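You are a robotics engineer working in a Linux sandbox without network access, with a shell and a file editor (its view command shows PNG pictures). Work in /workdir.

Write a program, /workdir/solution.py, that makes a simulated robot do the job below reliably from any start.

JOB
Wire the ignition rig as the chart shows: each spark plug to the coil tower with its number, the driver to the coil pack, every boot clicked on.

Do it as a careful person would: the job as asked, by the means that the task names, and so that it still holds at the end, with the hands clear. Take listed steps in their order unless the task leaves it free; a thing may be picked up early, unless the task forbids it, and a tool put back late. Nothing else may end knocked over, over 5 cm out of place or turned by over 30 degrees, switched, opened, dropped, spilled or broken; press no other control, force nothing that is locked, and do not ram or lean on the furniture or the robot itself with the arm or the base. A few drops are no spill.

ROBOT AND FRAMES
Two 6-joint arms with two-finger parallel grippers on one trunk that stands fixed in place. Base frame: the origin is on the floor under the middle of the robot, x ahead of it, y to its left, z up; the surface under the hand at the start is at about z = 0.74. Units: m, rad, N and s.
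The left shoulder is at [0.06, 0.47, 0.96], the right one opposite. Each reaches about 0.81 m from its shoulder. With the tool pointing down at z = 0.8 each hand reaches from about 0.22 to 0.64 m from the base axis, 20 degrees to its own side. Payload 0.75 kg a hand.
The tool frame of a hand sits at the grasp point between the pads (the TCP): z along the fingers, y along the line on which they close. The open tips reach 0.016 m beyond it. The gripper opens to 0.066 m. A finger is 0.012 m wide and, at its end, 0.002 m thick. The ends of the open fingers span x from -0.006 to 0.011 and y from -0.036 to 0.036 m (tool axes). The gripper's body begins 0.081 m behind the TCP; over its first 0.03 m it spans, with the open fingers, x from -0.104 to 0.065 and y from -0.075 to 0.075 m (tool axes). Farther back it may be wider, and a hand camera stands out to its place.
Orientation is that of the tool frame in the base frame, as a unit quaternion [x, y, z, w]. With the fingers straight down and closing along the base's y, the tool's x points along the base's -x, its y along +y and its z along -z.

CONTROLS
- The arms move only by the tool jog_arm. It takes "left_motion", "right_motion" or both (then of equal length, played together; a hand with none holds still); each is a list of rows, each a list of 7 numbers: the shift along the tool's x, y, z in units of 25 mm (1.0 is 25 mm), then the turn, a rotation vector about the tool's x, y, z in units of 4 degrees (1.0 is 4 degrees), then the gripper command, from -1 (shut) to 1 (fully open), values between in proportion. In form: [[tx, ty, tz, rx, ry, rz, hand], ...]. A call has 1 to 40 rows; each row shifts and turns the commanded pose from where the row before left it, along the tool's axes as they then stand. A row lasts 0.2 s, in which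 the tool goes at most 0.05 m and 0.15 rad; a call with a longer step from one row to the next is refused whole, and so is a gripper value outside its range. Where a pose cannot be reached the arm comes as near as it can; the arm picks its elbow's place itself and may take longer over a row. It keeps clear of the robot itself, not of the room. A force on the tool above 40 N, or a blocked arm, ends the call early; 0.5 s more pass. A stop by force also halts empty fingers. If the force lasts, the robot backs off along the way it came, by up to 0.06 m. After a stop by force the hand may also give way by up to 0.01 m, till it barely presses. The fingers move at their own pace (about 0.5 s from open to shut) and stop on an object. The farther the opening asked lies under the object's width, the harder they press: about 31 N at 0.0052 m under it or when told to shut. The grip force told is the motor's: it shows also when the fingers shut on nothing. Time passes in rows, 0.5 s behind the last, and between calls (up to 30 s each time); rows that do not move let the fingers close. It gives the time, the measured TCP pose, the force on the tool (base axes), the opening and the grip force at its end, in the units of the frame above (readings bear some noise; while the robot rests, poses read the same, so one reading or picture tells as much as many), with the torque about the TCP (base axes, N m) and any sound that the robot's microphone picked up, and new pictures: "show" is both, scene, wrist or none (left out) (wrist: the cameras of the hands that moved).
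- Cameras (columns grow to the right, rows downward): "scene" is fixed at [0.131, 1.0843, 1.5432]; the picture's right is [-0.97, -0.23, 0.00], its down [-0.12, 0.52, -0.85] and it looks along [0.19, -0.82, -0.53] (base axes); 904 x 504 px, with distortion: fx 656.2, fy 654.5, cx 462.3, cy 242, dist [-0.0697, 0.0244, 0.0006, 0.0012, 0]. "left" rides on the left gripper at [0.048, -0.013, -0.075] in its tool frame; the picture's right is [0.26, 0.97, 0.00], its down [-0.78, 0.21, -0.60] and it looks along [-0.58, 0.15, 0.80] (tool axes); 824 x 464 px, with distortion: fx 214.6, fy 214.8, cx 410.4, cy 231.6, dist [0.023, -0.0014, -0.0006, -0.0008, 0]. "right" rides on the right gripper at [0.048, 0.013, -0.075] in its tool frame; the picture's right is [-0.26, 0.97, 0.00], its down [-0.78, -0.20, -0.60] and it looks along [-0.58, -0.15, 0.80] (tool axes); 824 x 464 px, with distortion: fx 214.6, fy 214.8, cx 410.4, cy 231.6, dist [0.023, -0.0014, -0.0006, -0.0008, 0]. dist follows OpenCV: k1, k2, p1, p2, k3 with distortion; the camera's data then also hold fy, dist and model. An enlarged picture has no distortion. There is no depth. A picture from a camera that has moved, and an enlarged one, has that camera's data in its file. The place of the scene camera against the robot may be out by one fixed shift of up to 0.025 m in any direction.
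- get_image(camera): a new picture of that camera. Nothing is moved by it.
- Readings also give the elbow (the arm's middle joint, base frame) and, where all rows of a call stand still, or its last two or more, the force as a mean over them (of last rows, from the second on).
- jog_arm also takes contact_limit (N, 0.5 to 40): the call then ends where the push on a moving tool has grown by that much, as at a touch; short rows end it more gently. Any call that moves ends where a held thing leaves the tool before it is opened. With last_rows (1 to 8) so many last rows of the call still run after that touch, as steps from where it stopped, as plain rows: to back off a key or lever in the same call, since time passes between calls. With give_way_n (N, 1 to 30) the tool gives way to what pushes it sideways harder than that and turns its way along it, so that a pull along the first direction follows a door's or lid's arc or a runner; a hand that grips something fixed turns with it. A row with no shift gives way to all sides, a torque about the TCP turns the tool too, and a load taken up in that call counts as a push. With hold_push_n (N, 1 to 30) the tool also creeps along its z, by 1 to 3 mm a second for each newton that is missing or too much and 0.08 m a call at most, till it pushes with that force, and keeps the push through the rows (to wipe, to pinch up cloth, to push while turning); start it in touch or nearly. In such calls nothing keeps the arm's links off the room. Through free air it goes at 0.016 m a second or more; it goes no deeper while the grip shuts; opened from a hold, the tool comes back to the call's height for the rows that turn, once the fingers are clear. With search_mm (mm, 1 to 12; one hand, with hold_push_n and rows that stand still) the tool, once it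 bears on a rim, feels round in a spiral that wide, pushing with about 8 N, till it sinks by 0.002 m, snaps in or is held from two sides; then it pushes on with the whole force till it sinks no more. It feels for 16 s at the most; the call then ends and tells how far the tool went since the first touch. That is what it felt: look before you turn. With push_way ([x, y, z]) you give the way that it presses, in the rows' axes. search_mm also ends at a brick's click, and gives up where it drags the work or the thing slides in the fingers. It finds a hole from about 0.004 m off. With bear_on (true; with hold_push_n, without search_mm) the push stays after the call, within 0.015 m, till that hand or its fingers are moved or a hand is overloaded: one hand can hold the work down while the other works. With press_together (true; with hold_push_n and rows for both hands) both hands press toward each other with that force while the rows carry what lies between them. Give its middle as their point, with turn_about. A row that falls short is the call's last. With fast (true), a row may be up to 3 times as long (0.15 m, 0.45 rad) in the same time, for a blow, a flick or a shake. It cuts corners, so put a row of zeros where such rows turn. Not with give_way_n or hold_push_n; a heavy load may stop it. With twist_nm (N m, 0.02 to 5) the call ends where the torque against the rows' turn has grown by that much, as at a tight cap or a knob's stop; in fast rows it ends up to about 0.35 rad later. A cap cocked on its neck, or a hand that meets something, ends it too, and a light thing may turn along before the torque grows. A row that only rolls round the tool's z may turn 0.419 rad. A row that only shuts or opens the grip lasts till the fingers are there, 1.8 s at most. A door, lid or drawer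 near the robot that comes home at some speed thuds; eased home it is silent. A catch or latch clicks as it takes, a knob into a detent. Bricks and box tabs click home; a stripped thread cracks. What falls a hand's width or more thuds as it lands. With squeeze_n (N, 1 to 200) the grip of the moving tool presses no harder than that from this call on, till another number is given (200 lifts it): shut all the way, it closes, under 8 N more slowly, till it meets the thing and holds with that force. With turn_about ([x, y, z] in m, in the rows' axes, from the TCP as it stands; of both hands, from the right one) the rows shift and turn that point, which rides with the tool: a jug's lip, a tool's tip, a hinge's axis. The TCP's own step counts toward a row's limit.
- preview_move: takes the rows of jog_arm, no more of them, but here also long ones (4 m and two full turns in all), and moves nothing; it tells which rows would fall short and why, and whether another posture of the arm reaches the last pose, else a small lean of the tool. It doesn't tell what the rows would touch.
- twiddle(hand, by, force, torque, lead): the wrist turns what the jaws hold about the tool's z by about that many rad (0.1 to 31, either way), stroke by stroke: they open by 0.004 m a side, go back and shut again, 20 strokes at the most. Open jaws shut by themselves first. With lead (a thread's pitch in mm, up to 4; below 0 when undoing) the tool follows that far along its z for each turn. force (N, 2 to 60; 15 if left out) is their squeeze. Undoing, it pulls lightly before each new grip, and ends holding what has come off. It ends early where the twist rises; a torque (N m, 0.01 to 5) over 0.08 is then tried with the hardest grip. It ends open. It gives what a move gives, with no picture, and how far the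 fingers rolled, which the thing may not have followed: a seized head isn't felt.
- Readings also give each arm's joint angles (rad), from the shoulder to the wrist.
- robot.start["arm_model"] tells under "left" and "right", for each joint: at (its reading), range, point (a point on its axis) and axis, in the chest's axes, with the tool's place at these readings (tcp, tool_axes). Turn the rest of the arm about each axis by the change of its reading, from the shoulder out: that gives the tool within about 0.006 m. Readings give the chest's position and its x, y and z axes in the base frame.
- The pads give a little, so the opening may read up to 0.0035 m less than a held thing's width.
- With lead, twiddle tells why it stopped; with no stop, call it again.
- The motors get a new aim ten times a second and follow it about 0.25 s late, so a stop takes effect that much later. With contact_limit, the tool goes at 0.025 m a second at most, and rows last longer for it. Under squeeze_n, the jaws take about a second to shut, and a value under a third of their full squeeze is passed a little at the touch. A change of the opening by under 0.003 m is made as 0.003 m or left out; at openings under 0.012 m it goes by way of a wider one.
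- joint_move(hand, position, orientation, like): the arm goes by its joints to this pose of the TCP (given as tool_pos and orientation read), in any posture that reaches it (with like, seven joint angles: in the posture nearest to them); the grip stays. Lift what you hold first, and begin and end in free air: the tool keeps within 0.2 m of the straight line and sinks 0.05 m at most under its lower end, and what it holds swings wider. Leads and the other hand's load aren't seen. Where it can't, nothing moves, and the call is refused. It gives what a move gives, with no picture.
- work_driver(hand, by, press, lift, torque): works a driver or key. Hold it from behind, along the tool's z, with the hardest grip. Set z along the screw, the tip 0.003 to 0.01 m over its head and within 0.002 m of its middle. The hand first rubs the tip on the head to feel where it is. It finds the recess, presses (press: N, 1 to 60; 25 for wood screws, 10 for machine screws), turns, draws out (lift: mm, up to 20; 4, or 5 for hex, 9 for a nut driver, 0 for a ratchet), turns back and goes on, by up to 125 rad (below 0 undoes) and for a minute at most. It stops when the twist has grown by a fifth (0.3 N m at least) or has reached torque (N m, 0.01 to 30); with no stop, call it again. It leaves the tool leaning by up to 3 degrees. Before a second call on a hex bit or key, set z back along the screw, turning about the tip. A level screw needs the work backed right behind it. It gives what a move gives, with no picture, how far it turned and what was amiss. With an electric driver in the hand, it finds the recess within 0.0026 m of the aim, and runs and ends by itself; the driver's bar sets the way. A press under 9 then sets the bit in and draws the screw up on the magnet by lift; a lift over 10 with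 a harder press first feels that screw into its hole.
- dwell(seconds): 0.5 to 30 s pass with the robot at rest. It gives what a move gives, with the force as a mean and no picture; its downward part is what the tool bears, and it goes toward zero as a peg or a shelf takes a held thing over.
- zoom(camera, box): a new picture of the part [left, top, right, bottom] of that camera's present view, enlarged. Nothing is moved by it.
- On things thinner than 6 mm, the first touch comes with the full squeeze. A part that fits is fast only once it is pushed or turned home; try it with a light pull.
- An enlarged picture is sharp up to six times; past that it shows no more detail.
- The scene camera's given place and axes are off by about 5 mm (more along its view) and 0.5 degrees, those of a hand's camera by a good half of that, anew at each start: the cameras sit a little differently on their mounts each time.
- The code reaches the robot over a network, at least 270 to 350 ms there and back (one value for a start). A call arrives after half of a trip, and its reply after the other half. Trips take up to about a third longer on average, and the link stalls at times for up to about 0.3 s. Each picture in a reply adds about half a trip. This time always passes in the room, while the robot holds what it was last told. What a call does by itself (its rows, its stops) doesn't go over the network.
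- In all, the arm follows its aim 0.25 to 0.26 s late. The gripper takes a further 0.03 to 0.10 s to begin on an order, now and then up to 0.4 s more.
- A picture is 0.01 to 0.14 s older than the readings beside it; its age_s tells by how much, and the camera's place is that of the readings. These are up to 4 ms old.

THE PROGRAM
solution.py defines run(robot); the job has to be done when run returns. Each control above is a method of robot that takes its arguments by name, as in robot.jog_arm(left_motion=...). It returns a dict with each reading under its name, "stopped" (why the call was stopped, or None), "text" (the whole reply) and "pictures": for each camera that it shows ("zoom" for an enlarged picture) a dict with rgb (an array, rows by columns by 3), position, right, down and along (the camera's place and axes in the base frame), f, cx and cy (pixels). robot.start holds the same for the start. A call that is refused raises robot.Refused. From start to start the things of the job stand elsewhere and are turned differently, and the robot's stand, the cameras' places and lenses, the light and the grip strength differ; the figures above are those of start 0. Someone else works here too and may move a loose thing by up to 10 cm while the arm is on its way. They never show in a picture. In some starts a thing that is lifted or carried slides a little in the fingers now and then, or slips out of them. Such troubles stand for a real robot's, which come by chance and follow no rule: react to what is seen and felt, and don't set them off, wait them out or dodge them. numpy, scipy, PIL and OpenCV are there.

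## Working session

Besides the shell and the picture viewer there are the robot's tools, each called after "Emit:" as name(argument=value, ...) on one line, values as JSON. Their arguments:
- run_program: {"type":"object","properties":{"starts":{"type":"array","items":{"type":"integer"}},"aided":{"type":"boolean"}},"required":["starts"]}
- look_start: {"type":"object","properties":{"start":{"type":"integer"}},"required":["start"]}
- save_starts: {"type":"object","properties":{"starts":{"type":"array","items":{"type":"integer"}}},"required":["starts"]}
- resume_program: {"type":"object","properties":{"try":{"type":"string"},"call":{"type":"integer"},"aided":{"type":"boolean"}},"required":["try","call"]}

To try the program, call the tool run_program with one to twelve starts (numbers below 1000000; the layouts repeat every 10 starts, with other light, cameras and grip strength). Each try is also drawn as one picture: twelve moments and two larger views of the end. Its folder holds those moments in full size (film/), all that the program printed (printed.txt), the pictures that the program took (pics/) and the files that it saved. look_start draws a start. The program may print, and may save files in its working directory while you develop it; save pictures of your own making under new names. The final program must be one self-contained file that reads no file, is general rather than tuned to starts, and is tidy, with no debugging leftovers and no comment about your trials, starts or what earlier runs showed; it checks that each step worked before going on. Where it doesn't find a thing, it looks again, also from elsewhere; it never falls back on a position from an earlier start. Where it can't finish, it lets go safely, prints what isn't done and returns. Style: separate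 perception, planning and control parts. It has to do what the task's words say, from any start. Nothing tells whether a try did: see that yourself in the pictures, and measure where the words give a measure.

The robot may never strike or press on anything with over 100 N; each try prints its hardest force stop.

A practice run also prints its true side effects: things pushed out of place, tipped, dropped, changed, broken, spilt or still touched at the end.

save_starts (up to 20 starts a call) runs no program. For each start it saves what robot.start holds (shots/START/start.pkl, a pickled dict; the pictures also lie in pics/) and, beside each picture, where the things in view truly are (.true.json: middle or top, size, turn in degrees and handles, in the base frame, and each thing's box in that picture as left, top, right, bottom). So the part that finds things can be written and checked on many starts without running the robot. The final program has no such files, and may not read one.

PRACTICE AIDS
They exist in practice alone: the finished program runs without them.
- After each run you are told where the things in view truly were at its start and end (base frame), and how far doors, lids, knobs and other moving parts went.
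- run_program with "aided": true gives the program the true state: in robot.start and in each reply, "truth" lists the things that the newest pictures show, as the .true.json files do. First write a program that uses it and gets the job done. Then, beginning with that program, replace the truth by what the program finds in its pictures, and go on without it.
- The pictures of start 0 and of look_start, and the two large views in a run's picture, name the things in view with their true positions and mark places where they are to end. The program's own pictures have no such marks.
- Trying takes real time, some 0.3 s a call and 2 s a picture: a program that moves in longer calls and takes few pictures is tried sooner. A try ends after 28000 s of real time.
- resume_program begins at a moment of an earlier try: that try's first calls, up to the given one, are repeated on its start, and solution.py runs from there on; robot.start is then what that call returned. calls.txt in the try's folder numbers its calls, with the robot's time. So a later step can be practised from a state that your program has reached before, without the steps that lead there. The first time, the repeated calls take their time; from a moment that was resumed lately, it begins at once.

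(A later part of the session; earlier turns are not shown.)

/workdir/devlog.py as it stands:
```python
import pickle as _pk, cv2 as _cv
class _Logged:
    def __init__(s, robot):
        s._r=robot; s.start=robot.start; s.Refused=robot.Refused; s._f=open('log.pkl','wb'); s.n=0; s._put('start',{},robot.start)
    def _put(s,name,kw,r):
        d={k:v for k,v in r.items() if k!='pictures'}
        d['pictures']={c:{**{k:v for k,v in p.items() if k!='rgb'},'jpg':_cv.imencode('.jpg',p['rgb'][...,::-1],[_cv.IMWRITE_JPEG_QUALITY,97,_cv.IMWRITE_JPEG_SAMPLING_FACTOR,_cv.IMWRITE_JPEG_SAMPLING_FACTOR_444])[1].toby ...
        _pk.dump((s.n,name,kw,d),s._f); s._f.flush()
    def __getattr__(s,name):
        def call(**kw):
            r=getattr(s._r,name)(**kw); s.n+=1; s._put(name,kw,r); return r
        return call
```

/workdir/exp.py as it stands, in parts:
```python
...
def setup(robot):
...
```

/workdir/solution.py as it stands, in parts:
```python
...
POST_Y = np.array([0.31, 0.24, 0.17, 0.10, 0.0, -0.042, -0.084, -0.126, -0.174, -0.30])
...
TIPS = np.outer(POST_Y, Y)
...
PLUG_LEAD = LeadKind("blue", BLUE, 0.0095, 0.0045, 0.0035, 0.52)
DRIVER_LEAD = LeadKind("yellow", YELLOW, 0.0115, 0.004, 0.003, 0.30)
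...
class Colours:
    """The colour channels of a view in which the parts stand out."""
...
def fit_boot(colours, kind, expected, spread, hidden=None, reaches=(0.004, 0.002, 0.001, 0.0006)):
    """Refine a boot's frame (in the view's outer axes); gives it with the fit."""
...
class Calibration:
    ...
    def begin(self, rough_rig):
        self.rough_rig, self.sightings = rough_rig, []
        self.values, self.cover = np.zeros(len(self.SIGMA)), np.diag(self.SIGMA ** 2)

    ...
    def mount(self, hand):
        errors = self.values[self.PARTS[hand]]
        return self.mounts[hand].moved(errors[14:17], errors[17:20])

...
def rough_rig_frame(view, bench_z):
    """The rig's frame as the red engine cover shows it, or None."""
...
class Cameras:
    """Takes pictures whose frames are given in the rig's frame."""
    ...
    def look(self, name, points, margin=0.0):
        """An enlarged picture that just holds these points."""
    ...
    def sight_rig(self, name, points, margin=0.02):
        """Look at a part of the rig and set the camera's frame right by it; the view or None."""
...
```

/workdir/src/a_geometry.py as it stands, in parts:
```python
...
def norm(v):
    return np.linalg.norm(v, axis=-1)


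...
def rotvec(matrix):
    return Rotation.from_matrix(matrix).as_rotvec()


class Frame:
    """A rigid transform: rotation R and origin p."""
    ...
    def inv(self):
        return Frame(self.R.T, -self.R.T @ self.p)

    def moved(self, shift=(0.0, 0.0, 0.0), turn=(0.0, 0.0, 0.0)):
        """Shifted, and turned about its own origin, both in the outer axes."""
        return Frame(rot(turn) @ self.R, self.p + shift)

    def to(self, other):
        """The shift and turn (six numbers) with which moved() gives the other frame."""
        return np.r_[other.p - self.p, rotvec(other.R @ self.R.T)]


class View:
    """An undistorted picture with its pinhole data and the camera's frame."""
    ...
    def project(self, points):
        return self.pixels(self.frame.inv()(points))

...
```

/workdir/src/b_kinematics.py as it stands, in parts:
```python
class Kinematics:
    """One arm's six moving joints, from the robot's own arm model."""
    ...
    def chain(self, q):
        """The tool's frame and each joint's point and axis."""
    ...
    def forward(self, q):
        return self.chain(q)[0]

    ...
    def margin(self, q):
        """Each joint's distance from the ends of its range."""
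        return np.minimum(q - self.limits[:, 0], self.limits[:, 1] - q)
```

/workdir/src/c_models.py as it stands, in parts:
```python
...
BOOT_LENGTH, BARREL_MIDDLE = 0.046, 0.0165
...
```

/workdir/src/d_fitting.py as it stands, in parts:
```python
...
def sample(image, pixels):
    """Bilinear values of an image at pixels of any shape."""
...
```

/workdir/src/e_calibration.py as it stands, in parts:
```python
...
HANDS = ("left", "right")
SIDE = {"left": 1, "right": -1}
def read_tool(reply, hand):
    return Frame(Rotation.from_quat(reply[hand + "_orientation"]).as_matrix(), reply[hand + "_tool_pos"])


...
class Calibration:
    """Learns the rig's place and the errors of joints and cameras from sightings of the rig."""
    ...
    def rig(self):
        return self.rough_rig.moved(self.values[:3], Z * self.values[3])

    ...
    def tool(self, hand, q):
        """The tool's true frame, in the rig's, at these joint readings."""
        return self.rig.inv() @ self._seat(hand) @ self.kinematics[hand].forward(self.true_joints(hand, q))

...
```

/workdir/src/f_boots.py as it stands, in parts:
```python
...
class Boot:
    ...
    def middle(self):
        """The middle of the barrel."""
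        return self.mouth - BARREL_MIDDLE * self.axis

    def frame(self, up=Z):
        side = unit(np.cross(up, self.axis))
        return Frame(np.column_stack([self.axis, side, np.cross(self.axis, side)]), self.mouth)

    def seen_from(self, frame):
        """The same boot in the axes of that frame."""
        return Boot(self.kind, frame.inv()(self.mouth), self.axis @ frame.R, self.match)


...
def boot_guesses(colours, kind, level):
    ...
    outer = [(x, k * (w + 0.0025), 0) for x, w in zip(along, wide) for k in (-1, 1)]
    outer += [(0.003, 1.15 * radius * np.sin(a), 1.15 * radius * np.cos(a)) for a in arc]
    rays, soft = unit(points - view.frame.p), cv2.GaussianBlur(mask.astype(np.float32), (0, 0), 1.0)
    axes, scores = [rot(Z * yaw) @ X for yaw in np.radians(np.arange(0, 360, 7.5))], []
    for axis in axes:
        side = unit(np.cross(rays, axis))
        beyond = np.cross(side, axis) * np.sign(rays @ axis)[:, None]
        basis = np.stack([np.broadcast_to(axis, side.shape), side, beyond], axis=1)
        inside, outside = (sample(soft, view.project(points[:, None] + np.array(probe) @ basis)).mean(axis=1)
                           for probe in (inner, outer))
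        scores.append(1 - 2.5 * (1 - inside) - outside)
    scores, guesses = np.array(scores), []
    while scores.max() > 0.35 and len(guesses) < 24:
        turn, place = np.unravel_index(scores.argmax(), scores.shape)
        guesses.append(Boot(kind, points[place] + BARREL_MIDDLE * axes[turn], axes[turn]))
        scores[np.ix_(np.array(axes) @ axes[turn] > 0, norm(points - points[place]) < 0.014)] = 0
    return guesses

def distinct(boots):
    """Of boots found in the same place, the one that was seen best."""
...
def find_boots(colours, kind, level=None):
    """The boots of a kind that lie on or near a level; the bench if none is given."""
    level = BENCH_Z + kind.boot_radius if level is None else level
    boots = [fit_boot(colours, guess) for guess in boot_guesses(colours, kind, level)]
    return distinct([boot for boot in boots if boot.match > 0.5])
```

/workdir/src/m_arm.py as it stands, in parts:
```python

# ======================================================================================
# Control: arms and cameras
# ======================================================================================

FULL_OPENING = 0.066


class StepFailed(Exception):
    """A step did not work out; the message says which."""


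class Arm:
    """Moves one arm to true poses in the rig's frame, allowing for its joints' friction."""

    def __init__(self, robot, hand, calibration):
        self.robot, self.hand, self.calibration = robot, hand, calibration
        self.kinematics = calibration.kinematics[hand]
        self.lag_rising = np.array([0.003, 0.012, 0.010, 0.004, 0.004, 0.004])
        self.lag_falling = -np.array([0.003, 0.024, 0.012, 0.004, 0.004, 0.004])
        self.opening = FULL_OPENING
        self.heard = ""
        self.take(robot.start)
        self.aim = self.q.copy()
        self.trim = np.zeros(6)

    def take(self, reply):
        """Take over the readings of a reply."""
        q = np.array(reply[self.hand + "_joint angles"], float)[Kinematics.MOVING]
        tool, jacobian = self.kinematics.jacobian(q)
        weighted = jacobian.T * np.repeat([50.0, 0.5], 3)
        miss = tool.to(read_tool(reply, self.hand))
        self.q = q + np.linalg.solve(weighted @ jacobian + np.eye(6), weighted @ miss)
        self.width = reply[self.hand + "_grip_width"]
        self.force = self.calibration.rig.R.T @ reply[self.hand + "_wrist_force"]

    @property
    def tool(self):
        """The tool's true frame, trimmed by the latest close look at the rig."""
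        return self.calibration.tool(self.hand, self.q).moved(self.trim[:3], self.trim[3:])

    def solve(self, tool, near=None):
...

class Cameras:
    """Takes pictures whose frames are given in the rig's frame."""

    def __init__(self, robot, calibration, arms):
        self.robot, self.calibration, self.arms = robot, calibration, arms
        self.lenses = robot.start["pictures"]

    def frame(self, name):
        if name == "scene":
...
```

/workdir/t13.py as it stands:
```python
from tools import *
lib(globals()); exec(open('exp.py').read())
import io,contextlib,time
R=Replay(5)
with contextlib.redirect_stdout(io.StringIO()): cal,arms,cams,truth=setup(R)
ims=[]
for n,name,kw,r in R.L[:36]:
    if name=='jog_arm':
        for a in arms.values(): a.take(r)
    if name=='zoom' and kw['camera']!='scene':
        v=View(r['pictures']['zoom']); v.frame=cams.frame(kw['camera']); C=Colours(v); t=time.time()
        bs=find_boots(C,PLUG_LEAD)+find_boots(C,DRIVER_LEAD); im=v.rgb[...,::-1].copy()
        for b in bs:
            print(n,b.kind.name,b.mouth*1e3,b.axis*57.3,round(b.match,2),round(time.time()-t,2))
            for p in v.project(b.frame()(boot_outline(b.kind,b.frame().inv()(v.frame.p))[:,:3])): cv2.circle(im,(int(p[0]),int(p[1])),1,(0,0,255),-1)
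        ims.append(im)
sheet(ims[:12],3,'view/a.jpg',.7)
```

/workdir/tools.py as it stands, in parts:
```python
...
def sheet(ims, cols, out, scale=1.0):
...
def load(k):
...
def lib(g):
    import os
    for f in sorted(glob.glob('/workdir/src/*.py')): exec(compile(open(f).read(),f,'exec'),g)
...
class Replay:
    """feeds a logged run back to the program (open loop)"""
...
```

View /workdir/view/a.jpg

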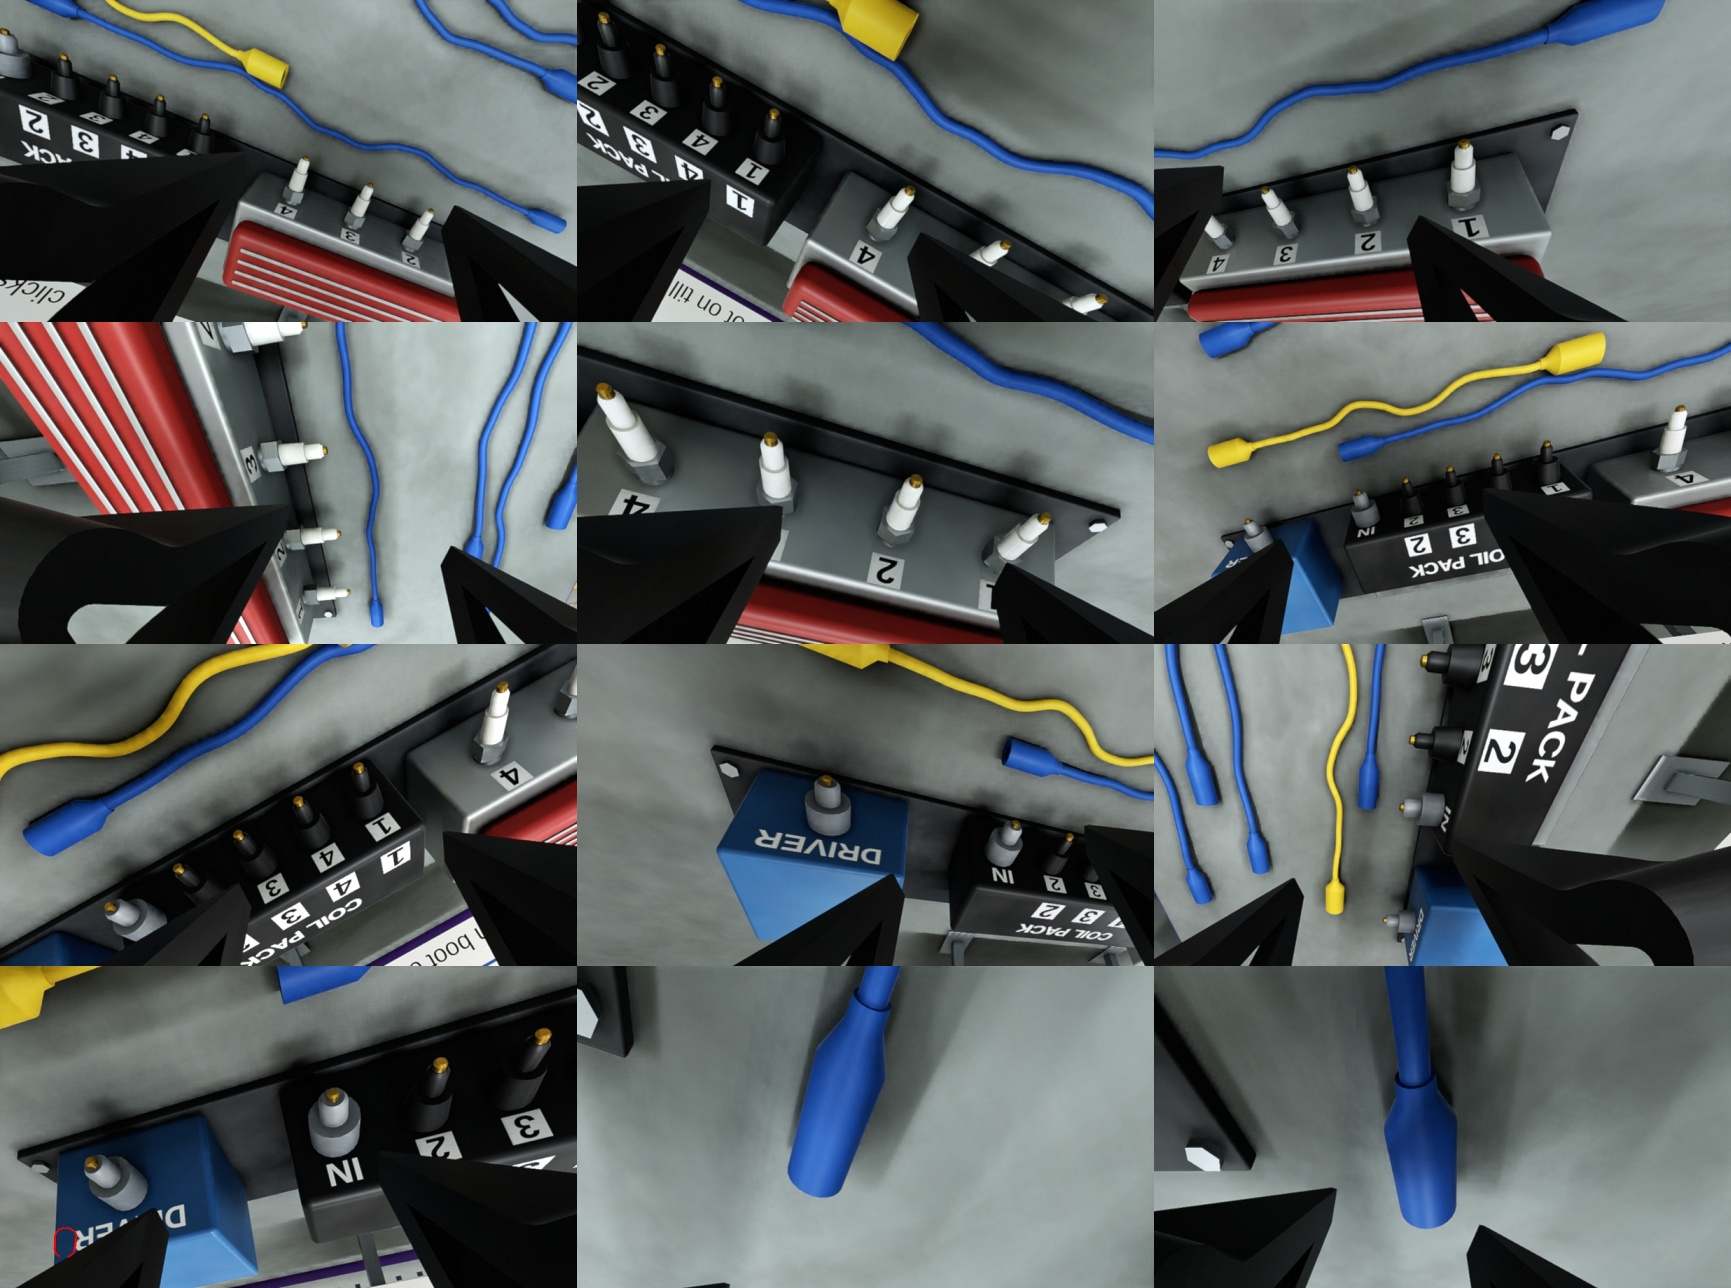

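```bash
cd /workdir && python - <<'E'
s=open('src/f_boots.py').read()
s=s.replace("""        inside, outside = (sample(soft, view.project(points[:, None] + np.array(probe) @ basis)).mean(axis=1)
""","""        mouths = points[:, None] + BARREL_MIDDLE * axis
        inside, outside = (sample(soft, view.project(mouths + np.array(probe) @ basis)).mean(axis=1)
""")
open('src/f_boots.py','w').write(s)
E
python t13.py
```

```text
7 blue [-22.8 414.2 -52.7] [ 0.  57.3  0.6] 0.89 0.14
7 yellow [-50.4  52.2 -40. ] [ 1.5 57.2  2. ] 0.98 0.14
9 yellow [-50.7  53.  -40.2] [ 1.8 57.3 -0.2] 0.61 0.05
11 blue [-26.9 404.  -42.3] [ 0.3 57.3 -0.6] 0.62 0.06
13 blue [-26.3 416.7 -53.4] [ 0.2 57.3  1.1] 0.9 0.1
13 blue [-231.6  272.8  -42.6] [-2.6 57.2 -2.7] 0.7 0.1
19 blue [ -25.3 -188.7  -49. ] [  1.  -57.1  -4.1] 0.98 0.63
19 blue [-146.5 -270.7  -44.5] [ -0.4 -57.3  -2.1] 0.69 0.64
19 blue [ 191.9 -369.8  -37.3] [-31.8 -46.8   8.8] 0.55 0.64
19 yellow [ -59.8 -321.5  -42.7] [ -1.6 -57.3   0.6] 0.88 0.64
19 yellow [-50.4  52.8 -41.4] [ 1.8 57.3 -1. ] 0.84 0.64
21 blue [ -26.3 -188.8  -44.9] [ -0.4 -57.3   0.5] 0.89 0.15
23 blue [ -24.7 -186.3  -46.1] [  1.  -57.2  -2.4] 0.91 0.6
25 blue [-186.7 -196.2  -42.9] [ -2.4 -57.2  -2.8] 0.99 0.63
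25 blue [ -28.  -187.6  -48.4] [ -0.1 -57.2  -3.9] 0.98 0.63
25 blue [-229.4 -320.5  -45. ] [ -0.2 -57.3  -1.1] 0.89 0.63
25 blue [-148.9 -271.1  -46.5] [ -0.2 -57.3  -0.9] 0.88 0.63
25 yellow [ -61.2 -320.9  -43.5] [ -1.3 -57.3   0.7] 0.88 0.63
27 blue [ 146.3 -438.   -42.7] [-42.3  38.6  -2.1] 0.54 0.59
27 blue [  72.8 -371.9  -65.9] [-42.6  38.3  -1.6] 0.51 0.59
30 blue [-26.3 402.5 -40.3] [ 0.1 57.3 -0.7] 0.98 0.06
32 blue [-26.2 403.1 -40.4] [ 0.3 57.3 -0.3] 0.98 0.06
35 blue [-26.  403.1 -40.7] [ 0.3 57.3 -0. ] 0.98 0.1
```

```bash
cd /workdir && cat > t14.py <<'E'
from tools import *
lib(globals()); exec(open('exp.py').read())
import io,contextlib,time
R=Replay(5)
with contextlib.redirect_stdout(io.StringIO()): cal,arms,cams,truth=setup(R)
ims=[]
for n,name,kw,r in R.L:
    if name=='jog_arm':
        for a in arms.values(): a.take(r)
    if n in(61,83,0,54):
        a=arms['left']
        if n==0: a.take(r)
        c=kw.get('camera','left')
        v=View(r['pictures']['zoom' if n else 'left']); v.frame=cams.frame(c); im=(255*(v.rgb[...,::-1]/255)**.5).astype(np.uint8).copy()
        w=a.width/2
        for s in(1,-1):
            for P,col in (([(.006,s*w,.016),(.011,s*w,-.016),(.02,s*w,-.07)],(0,0,255)),([(-.006,s*w,.016),(-.006,s*w,-.07)],(0,255,0)),([(0,s*(w+.002),.016),(0,s*(w+.04),-.07)],(0,255,255))):
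                P=np.vstack([np.linspace(p,q,20) for p,q in zip(P,P[1:])])
                cv2.polylines(im,[v.project(a.tool(P)).astype(np.int32)],False,col,1)
        ims.append(im)
sheet(ims,2,'view/a.jpg',1)
E
python t14.py
```

```text
(no output)
```

View /workdir/view/a.jpg

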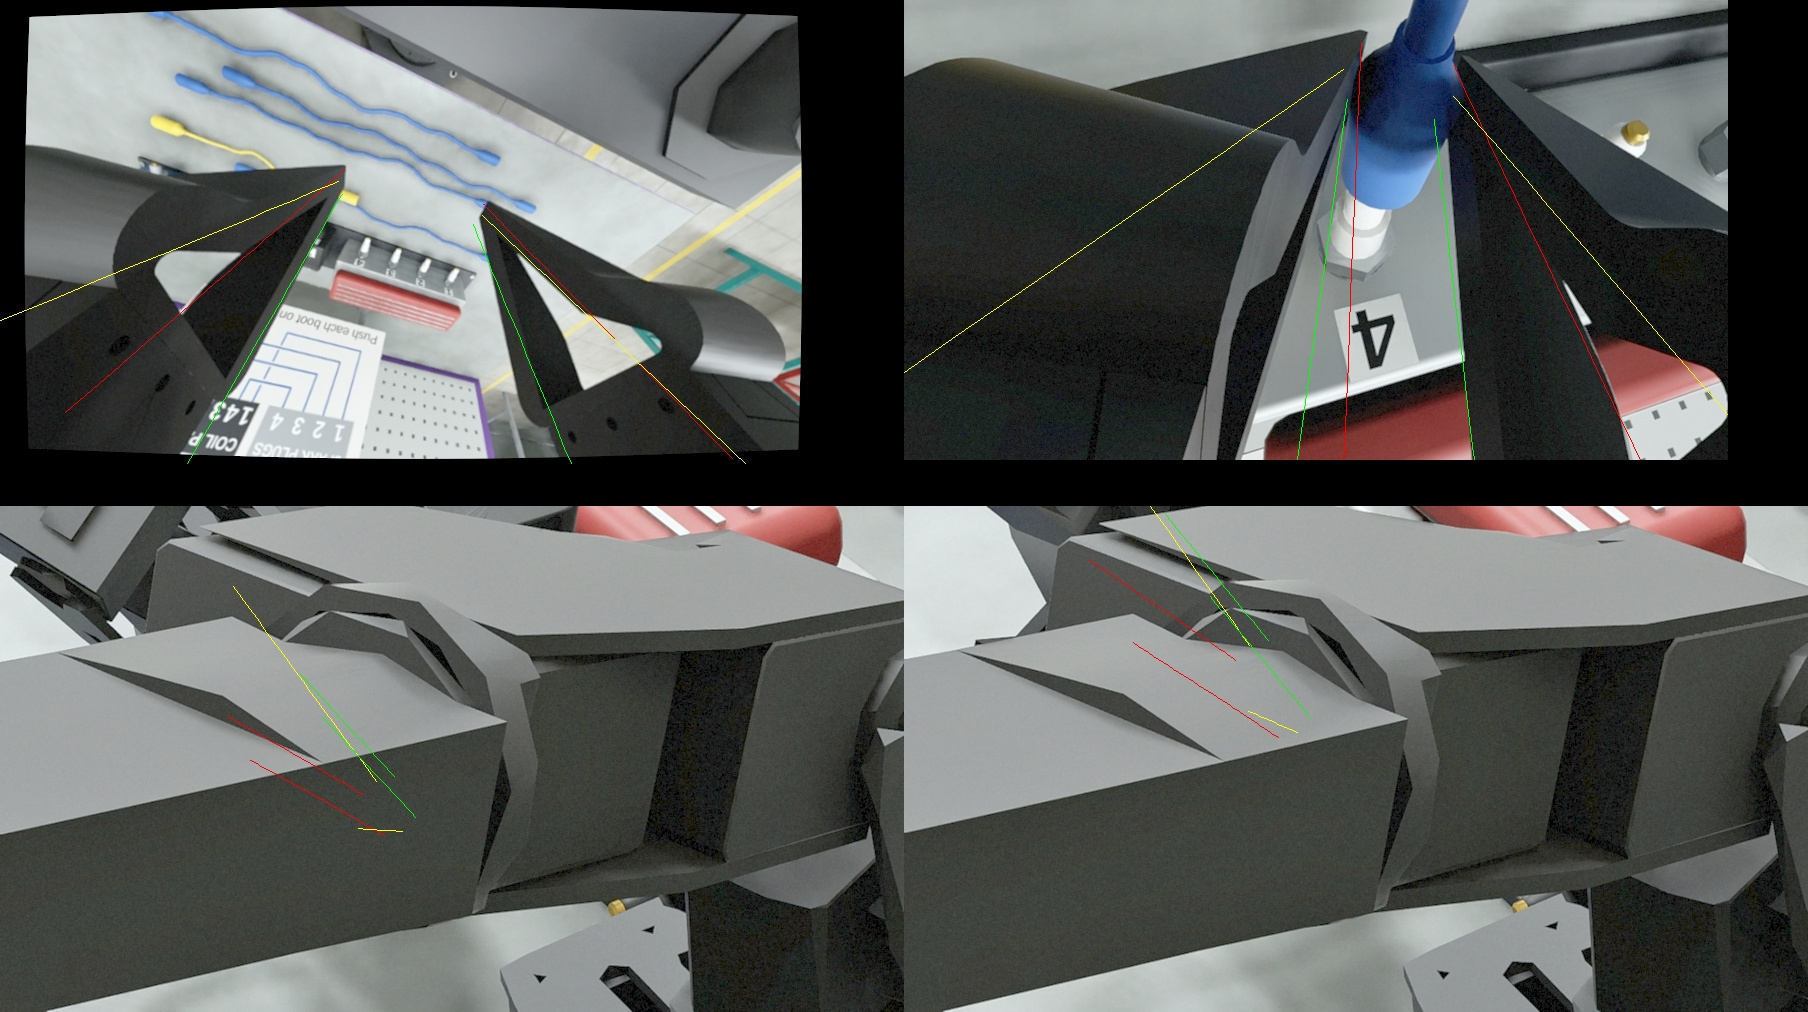

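```bash
cd /workdir && cp exp.py exp5.py && mkdir -p old5 && cp src/*.py old5/ && python - <<'E'
s=open('src/m_arm.py').read()
cams=s[s.index("class Cameras"):]
arm='''

# ======================================================================================
# Control: arms and cameras
# ======================================================================================


class StepFailed(Exception):
    """A step did not work out; the message says which."""


class Arm:
    """One arm's state in the rig's frame, and its motor aims, which allow for joint friction."""

    def __init__(self, robot, hand, calibration):
        self.robot, self.hand, self.side, self.calibration = robot, hand, SIDE[hand], calibration
        self.kinematics = calibration.kinematics[hand]
        self.lag_rising = np.array([0.003, 0.012, 0.010, 0.004, 0.004, 0.004])
        self.lag_falling = -np.array([0.003, 0.024, 0.012, 0.004, 0.004, 0.004])
        self.opening, self.held, self.heard = FULL_OPENING, None, ""
        self.take(robot.start)
        self.aim, self.trim = self.q.copy(), np.zeros(6)

    def take(self, reply):
        """Take over the readings of a reply."""
        q = np.array(reply[self.hand + "_joint angles"], float)[Kinematics.MOVING]
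        tool, jacobian = self.kinematics.jacobian(q)
        weighted = jacobian.T * np.repeat([50.0, 0.5], 3)
        miss = tool.to(read_tool(reply, self.hand))
        self.q = q + np.linalg.solve(weighted @ jacobian + np.eye(6), weighted @ miss)
        self.width = reply[self.hand + "_grip_width"]
        self.force = self.calibration.rig.R.T @ reply[self.hand + "_wrist_force"]

    def tool_at(self, q):
        """The tool's true frame, trimmed by the latest close look at the rig."""
        return self.calibration.tool(self.hand, q).moved(self.trim[:3], self.trim[3:])

    @property
    def tool(self):
        return self.tool_at(self.q)

    def solve(self, tool, near=None):
        """Joint readings of an easy posture for a true tool frame, or None."""
        untrimmed = tool.moved(-self.trim[:3], -self.trim[3:])
        if near is None:
            near = self.kinematics.usual_posture(self.calibration.rig @ untrimmed)
        q = self.calibration.joints(self.hand, untrimmed, near)
        return q if q is not None and self.kinematics.is_easy(q) else None

    def path_to(self, goals, step):
        """Joint readings that take the tool along straight lines through the goals."""
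        path, start = [self.q], self.tool
        for goal in goals:
            first, last = path[-1], self.solve(goal)
            if last is None:
                raise StepFailed(f"the {self.hand} arm does not reach")
            count = int(max(norm(goal.p - start.p), np.abs(last - first).max() / 4) / step) + 1
            for share in np.arange(1, count + 1) / count:
                rough = first + share * (last - first)
                q = self.solve(Frame(self.tool_at(rough).R, start.p + share * (goal.p - start.p)), rough)
                path.append(rough if q is None else q)
            start = goal
        return np.array(path)

    def aims_along(self, path):
        """Aims that lead a joint path by what each joint trails in its direction."""
        lag, aims = self.aim - self.q, []
        for change, q in zip(np.diff(path, axis=0), path[1:]):
            lag = np.where(change > 6e-4, self.lag_rising, np.where(change < -6e-4, self.lag_falling, lag))
            aims.append(q + lag)
        return aims

    def learn_lag(self, change):
        lag = np.clip(self.aim - self.q, -0.04, 0.04)
        share = np.where(np.abs(change) > 0.004, 0.7, 0.4)
        self.lag_rising += (change > 6e-4) * share * (lag - self.lag_rising)
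        self.lag_falling += (change < -6e-4) * share * (lag - self.lag_falling)

    def row_aims(self, aims):
        """The present aim and these, with so many between that each step fits a row."""
        steps = [self.aim]
        for aim in aims:
            way = self.kinematics.forward(steps[-1]).to(self.kinematics.forward(aim))
            count = int(max(norm(way[:3]) / 0.042, norm(way[3:]) / 0.13, np.abs(aim - steps[-1]).max() / 0.2))
            steps += list(np.linspace(steps[-1], aim, count + 2)[1:])
        return np.array(steps)

    def rows(self, steps, count, rest):
        """Rows for jog_arm: these steps spread over count rows, then rest rows standing still."""
        times = np.r_[np.linspace(0, len(steps) - 1, count + 1), [len(steps)] * rest]
        joints = np.column_stack([np.interp(times, np.arange(len(steps)), joint) for joint in steps.T])
        frames = [self.kinematics.forward(q) for q in joints]
        moves = [before.inv() @ after for before, after in zip(frames, frames[1:])]
        grip = 2 * self.opening / FULL_OPENING - 1
        return [np.r_[move.p / 0.025, np.degrees(rotvec(move.R)) / 4, grip].tolist() for move in moves]

    def move(self, *goals, step=0.03, rest=0):
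        move_together({self: goals}, step, rest)

    def settle(self, goal, within=0.001, tries=4):
        """Correct what is left after a move."""
        for _ in range(tries):
            if norm(goal.p - self.tool.p) < within:
                break
            self.move(goal, step=0.005)

    def set_opening(self, opening):
        self.opening = opening
        send({self: []}, rest=3)


def send(aims, rest=0):
    """Command arms through lists of joint aims; gives why they stopped, or None."""
    steps = {arm: arm.row_aims(aims[arm]) for arm in aims}
    count = max(map(len, steps.values())) - 1
    rows = {arm.hand + "_motion": arm.rows(steps[arm], count, rest) for arm in aims}
    for first in range(0, count + rest, 40):
        reply = next(iter(aims)).robot.jog_arm(**{name: rows[name][first:first + 40] for name in rows})
        for arm in aims:
            arm.take(reply)
            arm.heard += reply["text"]
            arm.aim = arm.q.copy() if reply["stopped"] else steps[arm][-1]
        if reply["stopped"]:
            return reply["stopped"]
    return None


def move_together(goals, step=0.03, rest=0):
    """Move each arm through its list of tool frames."""
    paths = {arm: arm.path_to(goals[arm], step) for arm in goals}
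    stopped = send({arm: arm.aims_along(paths[arm]) for arm in paths}, rest)
    if stopped:
        raise StepFailed(f"a move was cut short: {stopped}")
    for arm, path in paths.items():
        arm.learn_lag(path[-1] - path[-2])


'''
open('src/m_arm.py','w').write(arm+cams)
s=open('src/b_kinematics.py').read()
s+='''
    def usual_posture(self, goal):
        """Rough joint angles for a tool frame, with the elbow up and the wrist bent down."""
        out, ahead = goal.p - self.points[0], np.cross(goal.R[:, 1], Z)
        waist = -np.arctan2(out[1], out[0])
        return np.array([waist, 0.5, 1.4, 0.0, 1.2, waist + self.ROLL_WAY * np.arctan2(ahead[1], ahead[0])])

    def is_easy(self, q):
        """Within the joints' ranges, and with neither elbow nor wrist near straight."""
        return self.margin(q).min() > 0.04 and q[2] > 0.5 and q[4] > 0.2
'''
open('src/b_kinematics.py','w').write(s)
E
cat > t15.py <<'E'
from tools import *
lib(globals())
st=load(5)[0][3]; cal=Calibration(st)
for h in HANDS:
    k=cal.kinematics[h]
    for q in([0,.5,1.4,0,1.24,0],[.5,.5,1.4,0,1.24,0],[0,.5,1.4,0,1.24,.5]):
        t=k.forward(np.array(q)); a=np.cross(t.R[:,1],Z); print(h,q,t.p,np.arctan2(a[1],a[0]))
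    for e in(.2,.5,.7,.9,1.1,1.3):
        t,P,A=k.chain(np.array([0,.5,e,0,1.24,0])); print(e,norm(P[4]-P[1]),norm(t.p-P[4]))
E
python t15.py
```

```text
left [0, 0.5, 1.4, 0, 1.24, 0] [0.54 0.47 0.9 ] 0.0007461470274779264
left [0.5, 0.5, 1.4, 0, 1.24, 0] [0.48 0.24 0.9 ] -0.499253852972522
left [0, 0.5, 1.4, 0, 1.24, 0.5] [0.54 0.47 0.9 ] 0.5007455971433284
0.2 0.6058319326574654 0.19971627068875328
0.5 0.5988457609510219 0.1997162706887532
0.7 0.5866952979692088 0.19971627068875325
0.9 0.5686833944500524 0.19971627068875322
1.1 0.5449900811363655 0.1997162706887531
1.3 0.5158521880891064 0.19971627068875314
right [0, 0.5, 1.4, 0, 1.24, 0] [ 0.54 -0.47  0.9 ] -0.0008789582437708597
right [0.5, 0.5, 1.4, 0, 1.24, 0] [ 0.48 -0.24  0.9 ] 0.49912104175622907
right [0, 0.5, 1.4, 0, 1.24, 0.5] [ 0.54 -0.47  0.9 ] -0.500878418697682
0.2 0.6058318751793713 0.19971085375267755
0.5 0.5988427675547623 0.19971085375267744
0.7 0.586690411043515 0.19971085375267741
0.9 0.5686766888596446 0.1997108537526777
1.1 0.5449816524978384 0.19971085375267741
1.3 0.5158421531742158 0.19971085375267736
```

```bash
cd /workdir && sed -i 's/waist + self.ROLL_WAY \* np/waist + np/; s/q\[2\] > 0.5 and/q[2] > 0.6 and/' src/b_kinematics.py && cat > src/g_planning.py <<'E'


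# ======================================================================================
# Planning
# ======================================================================================

FULL_OPENING = 0.066
DOWN = np.diag([-1.0, 1.0, -1.0])


def leaning(pitch, yaw=0.0, roll=0.0):
    """The tool's axes when it points ahead by pitch and to the left by roll (degrees)."""
    return Rotation.from_euler("ZXY", [yaw, roll, -pitch], degrees=True).as_matrix() @ DOWN


def grip_frame(boot, pitch, roll=0.0, depth=0.0105):
    return boot.frame() @ Frame(leaning(pitch, 0, roll), -BARREL_MIDDLE * X) @ Frame(p=-depth * Z)


def tool_for(held, mouth, yaw=0.0, roll=0.0):
    """The tool frame that holds a boot level, with its mouth at this place."""
    turn = Rotation.from_euler("ZX", [yaw, roll], degrees=True).as_matrix()
    return Frame(turn, mouth) @ held.frame(-Z).inv()
E
cat > exp.py <<'E'
np.set_printoptions(precision=1,suppress=True,linewidth=200)
ori=leaning
def setup(robot):
    cal=Calibration(robot.start); arms={h:Arm(robot,h,cal) for h in HANDS}; cams=Cameras(robot,cal,arms)
    move_together({a:[Frame(ori(0),[.36,.35*a.side,1.02]),Frame(ori(0,20*a.side),[.34,.58*a.side,.92])] for a in arms.values()})
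    r=robot.get_image(camera='scene')
    cal.begin(rough_rig_frame(View(r['pictures']['scene']),0.74))
    cams.sight_rig('scene',TIPS,0.06)
    for h,a in arms.items():
        s=SIDE[h]; y0=0.13 if s>0 else -0.11
        a.move(Frame(ori(0),[-.16,.35*s,.22]))
        for p,o in [((-.07,y0,.22),(0,0,0)),((-.06,y0-.06*s,.12),(30,0,-20*s)),((-.06,y0+.12*s,.12),(20,-35*s,0)),((-.03,y0+.06*s,.14),(0,70*s,0)),((-.05,y0+.1*s,.08),(35,0,0))]:
            a.trim[:]=0; g=Frame(ori(*o),p)
            while a.solve(g) is None: g=g.moved([-.005,.01*s,-.005])
            a.move(g,rest=1)
            v=cams.sight_rig(h,[(0,p[1]-p[2]-.04,0),(0,p[1]+p[2]+.04,0),(.05,p[1],.04),(.03,p[1],-.05)])
        print(h,v is not None,a.trim*1e3)
        a.trim[:]=0
        a.move(Frame(ori(0),[-.16,.35*s,.15]))
    return cal,arms,cams,r['truth']
def pick(robot,cams,a,boot):
    best=None
    for roll in(0,10,-10,20,-20,30,-30):
        if boot.middle[0]>-.05 and roll*boot.axis[1]>-15: continue
        q=a.solve(grip_frame(boot,30,roll))
        if q is not None and q[2]>.75: best=roll; break
    if best is None: raise StepFailed('no grip')
    a.opening=2*boot.kind.boot_radius+.016
    for up in(0.12,0.03,.012):
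        a.move(grip_frame(boot,30,roll).moved([0,0,up]) if up>.1 else grip_frame(boot,30,roll)@Frame(p=[0,0,-up]),rest=1,step=.03 if up>.02 else .006)
        v=cams.look(a.hand,boot.middle,.08 if up>.1 else .035)
        boot=min(find_boots(Colours(v),boot.kind),key=lambda b:norm(b.middle-boot.middle))
        print(robot.n,'boot',boot.mouth*1e3,boot.axis*57.3,round(boot.match,2),roll)
    g=grip_frame(boot,30,roll,.0105+abs(roll)*.0001)
    a.move(g,step=.004); print(' at',a.tool.to(g)*1e3,a.force)
    a.set_opening(0); a.held=boot.seen_from(g); inhand(robot,cams,a)
def inhand(robot,cams,a):
    v=cams.look(a.hand,a.tool(a.held.frame(-Z)([[0,0,0],[-.046,0,0]])),.018); v.frame=cams.calibration.mount(a.hand)
    b=fit_boot(Colours(v),a.held,.005)
    print(robot.n,'held',b.mouth*1e3,b.axis*57.3,round(b.match,2),a.width)
    if b.match>.3: a.held=b
def state(a,post):
    b=a.held.seen_from(a.tool.inv()); return (b.mouth-TIPS[post])*1e3,b.axis[1:]*57.3,a.force,(a.aim-a.q)*1e3
def insert(robot,cams,a,post,method):
    for roll in -a.side*np.arange(0,41,5):
        q=a.solve(tool_for(a.held,TIPS[post]+.016*X,0,roll))
        if q is not None and q[2]>1.2: break
    print('POST',post,'roll',roll,q,method)
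    at=lambda x,z=0:tool_for(a.held,TIPS[post]+(x,0,z),0,roll)
    a.move(at(-.04,.04),at(-.04),rest=1); inhand(robot,cams,a)
    for x in(-.03,-.02):
        a.move(at(x),step=.004,rest=1)
        v=cams.sight_rig(a.hand,TIPS[post]+[(0,-.07,0),(0,.07,0),(.05,0,.04),(.03,0,-.05)]); print(robot.n,v is not None,a.trim*1e3,*state(a,post))
    inhand(robot,cams,a)
    for x in(-.014,-.009,-.005,-.002,.001,.004):
        a.move(at(x),step=.003); print(x,*state(a,post))
    a.heard=''
    if method=='A':
        for k in range(40):
            x=state(a,post)[0][0]/1e3
            q=a.solve(at(x+.002),a.q)
            st=send({a:[a.aim+.7*(q-a.q)]}); print(k,*state(a,post),st)
            if st or 'click' in a.heard or norm(a.force)>36: break
        print(a.heard[-300:])
    else:
        for f in(6,10,14,18,22,26):
            kw=dict(give_way_n=3) if method=='C' else dict(search_mm=3) if method=='D' else {}
            r=robot.jog_arm(**{a.hand+'_motion':[[0]*6+[-1]]*10},hold_push_n=f,push_way=(a.tool.R.T@X).tolist(),**kw); a.take(r)
            print(f,*state(a,post),r['stopped'],r['text'].split('chest axes')[1][50:])
            if r['stopped'] or 'click' in r['text']: break
        print(robot.preview_move(**{a.hand+'_motion':[[0]*6+[-1]]})['text'])
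    inhand(robot,cams,a)
    if method=='A': send({a:[a.q+(a.lag_rising+a.lag_falling)/2]})
    else: a.aim=a.q.copy()
    a.set_opening(2*a.held.kind.boot_radius+.012); print('open',*state(a,post)); a.move(a.tool@Frame(p=[0,0,-.04]),step=.01,rest=1)
    v=cams.sight_rig(a.hand,TIPS[post]+[(0,-.07,0),(0,.07,0),(.05,0,.04),(.03,0,-.05),(-.04,0,0)])
    v=cams.look(a.hand,TIPS[post]-.01*X,.03); b=fit_boot(Colours(v),Boot(a.held.kind,TIPS[post]+.014*X,X),.005); print(robot.n,'seated',(b.mouth-TIPS[post])*1e3,b.axis*57.3,b.match,a.trim*1e3)
    a.trim[:]=0; a.move(a.tool.moved([-.02,0,.08]),Frame(ori(0),[-.16,.4*a.side,.15]))
def survey(robot,cams,arms):
    for a in arms.values(): a.opening=FULL_OPENING
    boots=[]
    for pitch in(-14,10):
        move_together({a:[cams.calibration.rig.inv()@Frame(ori(pitch,12*a.side),[.33+pitch*.0035,.24*a.side,1.12])] for a in arms.values()},rest=1)
        for a in arms.values():
            f=cams.frame(a.hand); v=cams.look(a.hand,f([(-.75,-1.08,1),(.75,-.1,1)]))
            boots+=find_boots(Colours(v),PLUG_LEAD)+find_boots(Colours(v),DRIVER_LEAD)
    boots=[b for b in distinct(boots) if b.mouth[0]<.04]
    for b in boots: print(robot.n,b.kind.name,b.mouth*1e3,b.axis*57.3,round(b.match,2))
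    robot.get_image(camera='scene')
    return [b for b in boots if abs(b.axis[1])>.5]
def run(robot):
    robot=_Logged(robot)
    cal,arms,cams,truth=setup(robot); L,R=arms['left'],arms['right']
    R.move(Frame(ori(65,90),[-.2,-.1,.2]))
    for yaw in(0,90):
        L.move(Frame(ori(0,yaw),[-.2,.25,.08]),rest=1); cams.look('right',L.tool([0,0,-.09]),.13)
    for k,(plug,tower) in enumerate([(3,5),(2,6),(1,7),(0,4)]):
        boots=[b for b in survey(robot,cams,arms) if b.kind is PLUG_LEAD]
        l=min([b for b in boots if b.axis[1]>0],key=lambda b:b.mouth[1])
        r=min([b for b in boots if b.axis[1]<0],key=lambda b:abs(norm(b.mouth-l.mouth)-.592)+.1*abs(b.mouth[0]-l.mouth[0]))
        move_together({a:[Frame(ori(0),[-.16,.4*a.side,.15])] for a in(L,R)})
        pick(robot,cams,L,l); pick(robot,cams,R,r)
        mid=(POST_Y[plug]+POST_Y[tower])/2
        move_together({a:[a.tool.moved([0,-.02*a.side,.1]),tool_for(a.held,[-.07,mid+.24*a.side,.1],45*a.side),tool_for(a.held,[-.05,y,.07],0,-15*a.side)] for a,y in((L,POST_Y[plug]+.02),(R,min(POST_Y[tower],POST_Y[plug]-.28)))},step=.02)
        robot.get_image(camera='scene')
        insert(robot,cams,L,plug,'AAAB'[k]); insert(robot,cams,R,tower,'AAAC'[k])
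    for post,s in((9,-1),(8,1)):
        b=[b for b in survey(robot,cams,arms) if b.kind is DRIVER_LEAD and b.axis[1]*s>0][0]
        L.move(Frame(ori(0),[-.16,.4,.15]))
        pick(robot,cams,R,b); R.move(R.tool.moved([0,0,.08])); insert(robot,cams,R,post,'A')
    survey(robot,cams,arms)
E
cat devlog.py src/*.py exp.py > solution.py; python -c "import solution"
```

```text
(no output)
```

Emit:
run_program(starts=[12], aided=true)

```text
start 12: the program crashed; ended at 57 s after 27 calls; force stops 0; side effects: none; picture: runs/006_start12/film.png
truly, at the start (base frame, m): blue lead middle [0.265, -0.033, 0.745]; blue lead boot middle [0.264, 0.24, 0.749], turned 0.0 degrees; blue lead boot middle [0.267, -0.306, 0.749], turned 180.0 degrees; blue lead middle [0.314, 0.089, 0.745]; blue lead boot middle [0.319, 0.362, 0.749], turned -1.0 degrees; blue lead boot middle [0.308, -0.184, 0.749], turned 179.0 degrees; blue lead middle [0.347, 0.017, 0.745]; blue lead boot middle [0.347, 0.289, 0.749], turned 0.0 degrees; blue lead boot middle [0.347, -0.257, 0.749], turned -180.0 degrees; blue lead middle [0.466, 0.099, 0.745]; blue lead boot middle [0.467, 0.372, 0.749], turned 0.0 degrees; blue lead boot middle [0.466, -0.174, 0.749], turned 180.0 degrees; yellow lead middle [0.438, -0.143, 0.746]; yellow lead boot middle [0.442, 0.019, 0.751], turned 179.0 degrees; yellow lead boot middle [0.434, -0.307, 0.751], turned 179.0 degrees
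truly, at the end (base frame, m): blue lead middle [0.265, -0.033, 0.745]; blue lead boot middle [0.264, 0.24, 0.749], turned 0.0 degrees; blue lead boot middle [0.267, -0.306, 0.749], turned 180.0 degrees; blue lead middle [0.314, 0.089, 0.745]; blue lead boot middle [0.319, 0.362, 0.749], turned -1.0 degrees; blue lead boot middle [0.308, -0.184, 0.749], turned 179.0 degrees; blue lead middle [0.347, 0.017, 0.745]; blue lead boot middle [0.347, 0.289, 0.749], turned 0.0 degrees; blue lead boot middle [0.347, -0.257, 0.749], turned -180.0 degrees; blue lead middle [0.466, 0.099, 0.745]; blue lead boot middle [0.467, 0.372, 0.749], turned 0.0 degrees; blue lead boot middle [0.466, -0.174, 0.749], turned 180.0 degrees; yellow lead middle [0.438, -0.143, 0.746]; yellow lead boot middle [0.442, 0.019, 0.751], turned 179.0 degrees; yellow lead boot middle [0.434, -0.307, 0.751], turned 179.0 degrees
left True [-0.1 -0.1 -0.1  1.2 -1.8 -0.3]
right True [-0.2  0.  -0.3  0.  -4.9  0.8]
Traceback (most recent call last):
  File "solution.py", line 1012, in run
    R.move(Frame(ori(65,90),[-.2,-.1,.2]))
    ~~~~~~^^^^^^^^^^^^^^^^^^^^^^^^^^^^^^^^
  File "solution.py", line 835, in move
    move_together({self: goals}, step, rest)
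    ~~~~~~~~~~~~~^^^^^^^^^^^^^^^^^^^^^^^^^^^
  File "solution.py", line 867, in move_together
    paths = {arm: arm.path_to(goals[arm], step) for arm in goals}
                  ~~~~~~~~~~~^^^^^^^^^^^^^^^^^^
  File "solution.py", line 793, in path_to
    raise StepFailed(f"the {self.hand} arm does not reach")
<run_path>.StepFailed: the right arm does not reach
```

```bash
cd /workdir && sed -i 's/R.move(Frame(ori(65,90),\[-.2,-.1,.2\]))/R.move(Frame(ori(40,90),[-.2,-.05,.14]))/' exp.py && cat > t15.py <<'E'
from tools import *
lib(globals()); exec(open('exp.py').read())
R_=Replay(6); cal,arms,cams,truth=setup(R_); L,R=arms.values()
print(R.solve(Frame(ori(40,90),[-.2,-.05,.14])),L.solve(Frame(ori(0,90),[-.2,.25,.08])))
for pitch in(-14,10):
    for a in(L,R): print(a.solve(cal.rig.inv()@Frame(ori(pitch,12*a.side),[.33+pitch*.0035,.24*a.side,1.12])))
E
python t15.py; cat devlog.py src/*.py exp.py > solution.py
```

```text
left True [-0.1 -0.1 -0.1  1.2 -1.8 -0.4]
right True [-0.2  0.  -0.3  0.  -4.9  0.8]
None [ 0.8  0.1  2.1 -0.1  1.   2.2]
[ 0.7 -0.   1.4  0.1  1.9  0.8]
[ 0.7 -0.   1.4  0.3  1.9  0.9]
[ 0.7  0.   1.3 -0.2  1.7  0.8]
[ 0.7  0.   1.4 -0.1  1.6  0.9]
```

```bash
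cd /workdir && sed -i 's/ori(40,90),\[-.2,-.05,.14\]/ori(25,90),[-.17,-.03,.14]/' exp.py t15.py && python t15.py | sed -n 3p; cat devlog.py src/*.py exp.py > solution.py
```

```text
[ 0.9  0.3  1.6  0.4  0.8 -0.9] [ 0.8  0.1  2.1 -0.1  1.   2.2]
```

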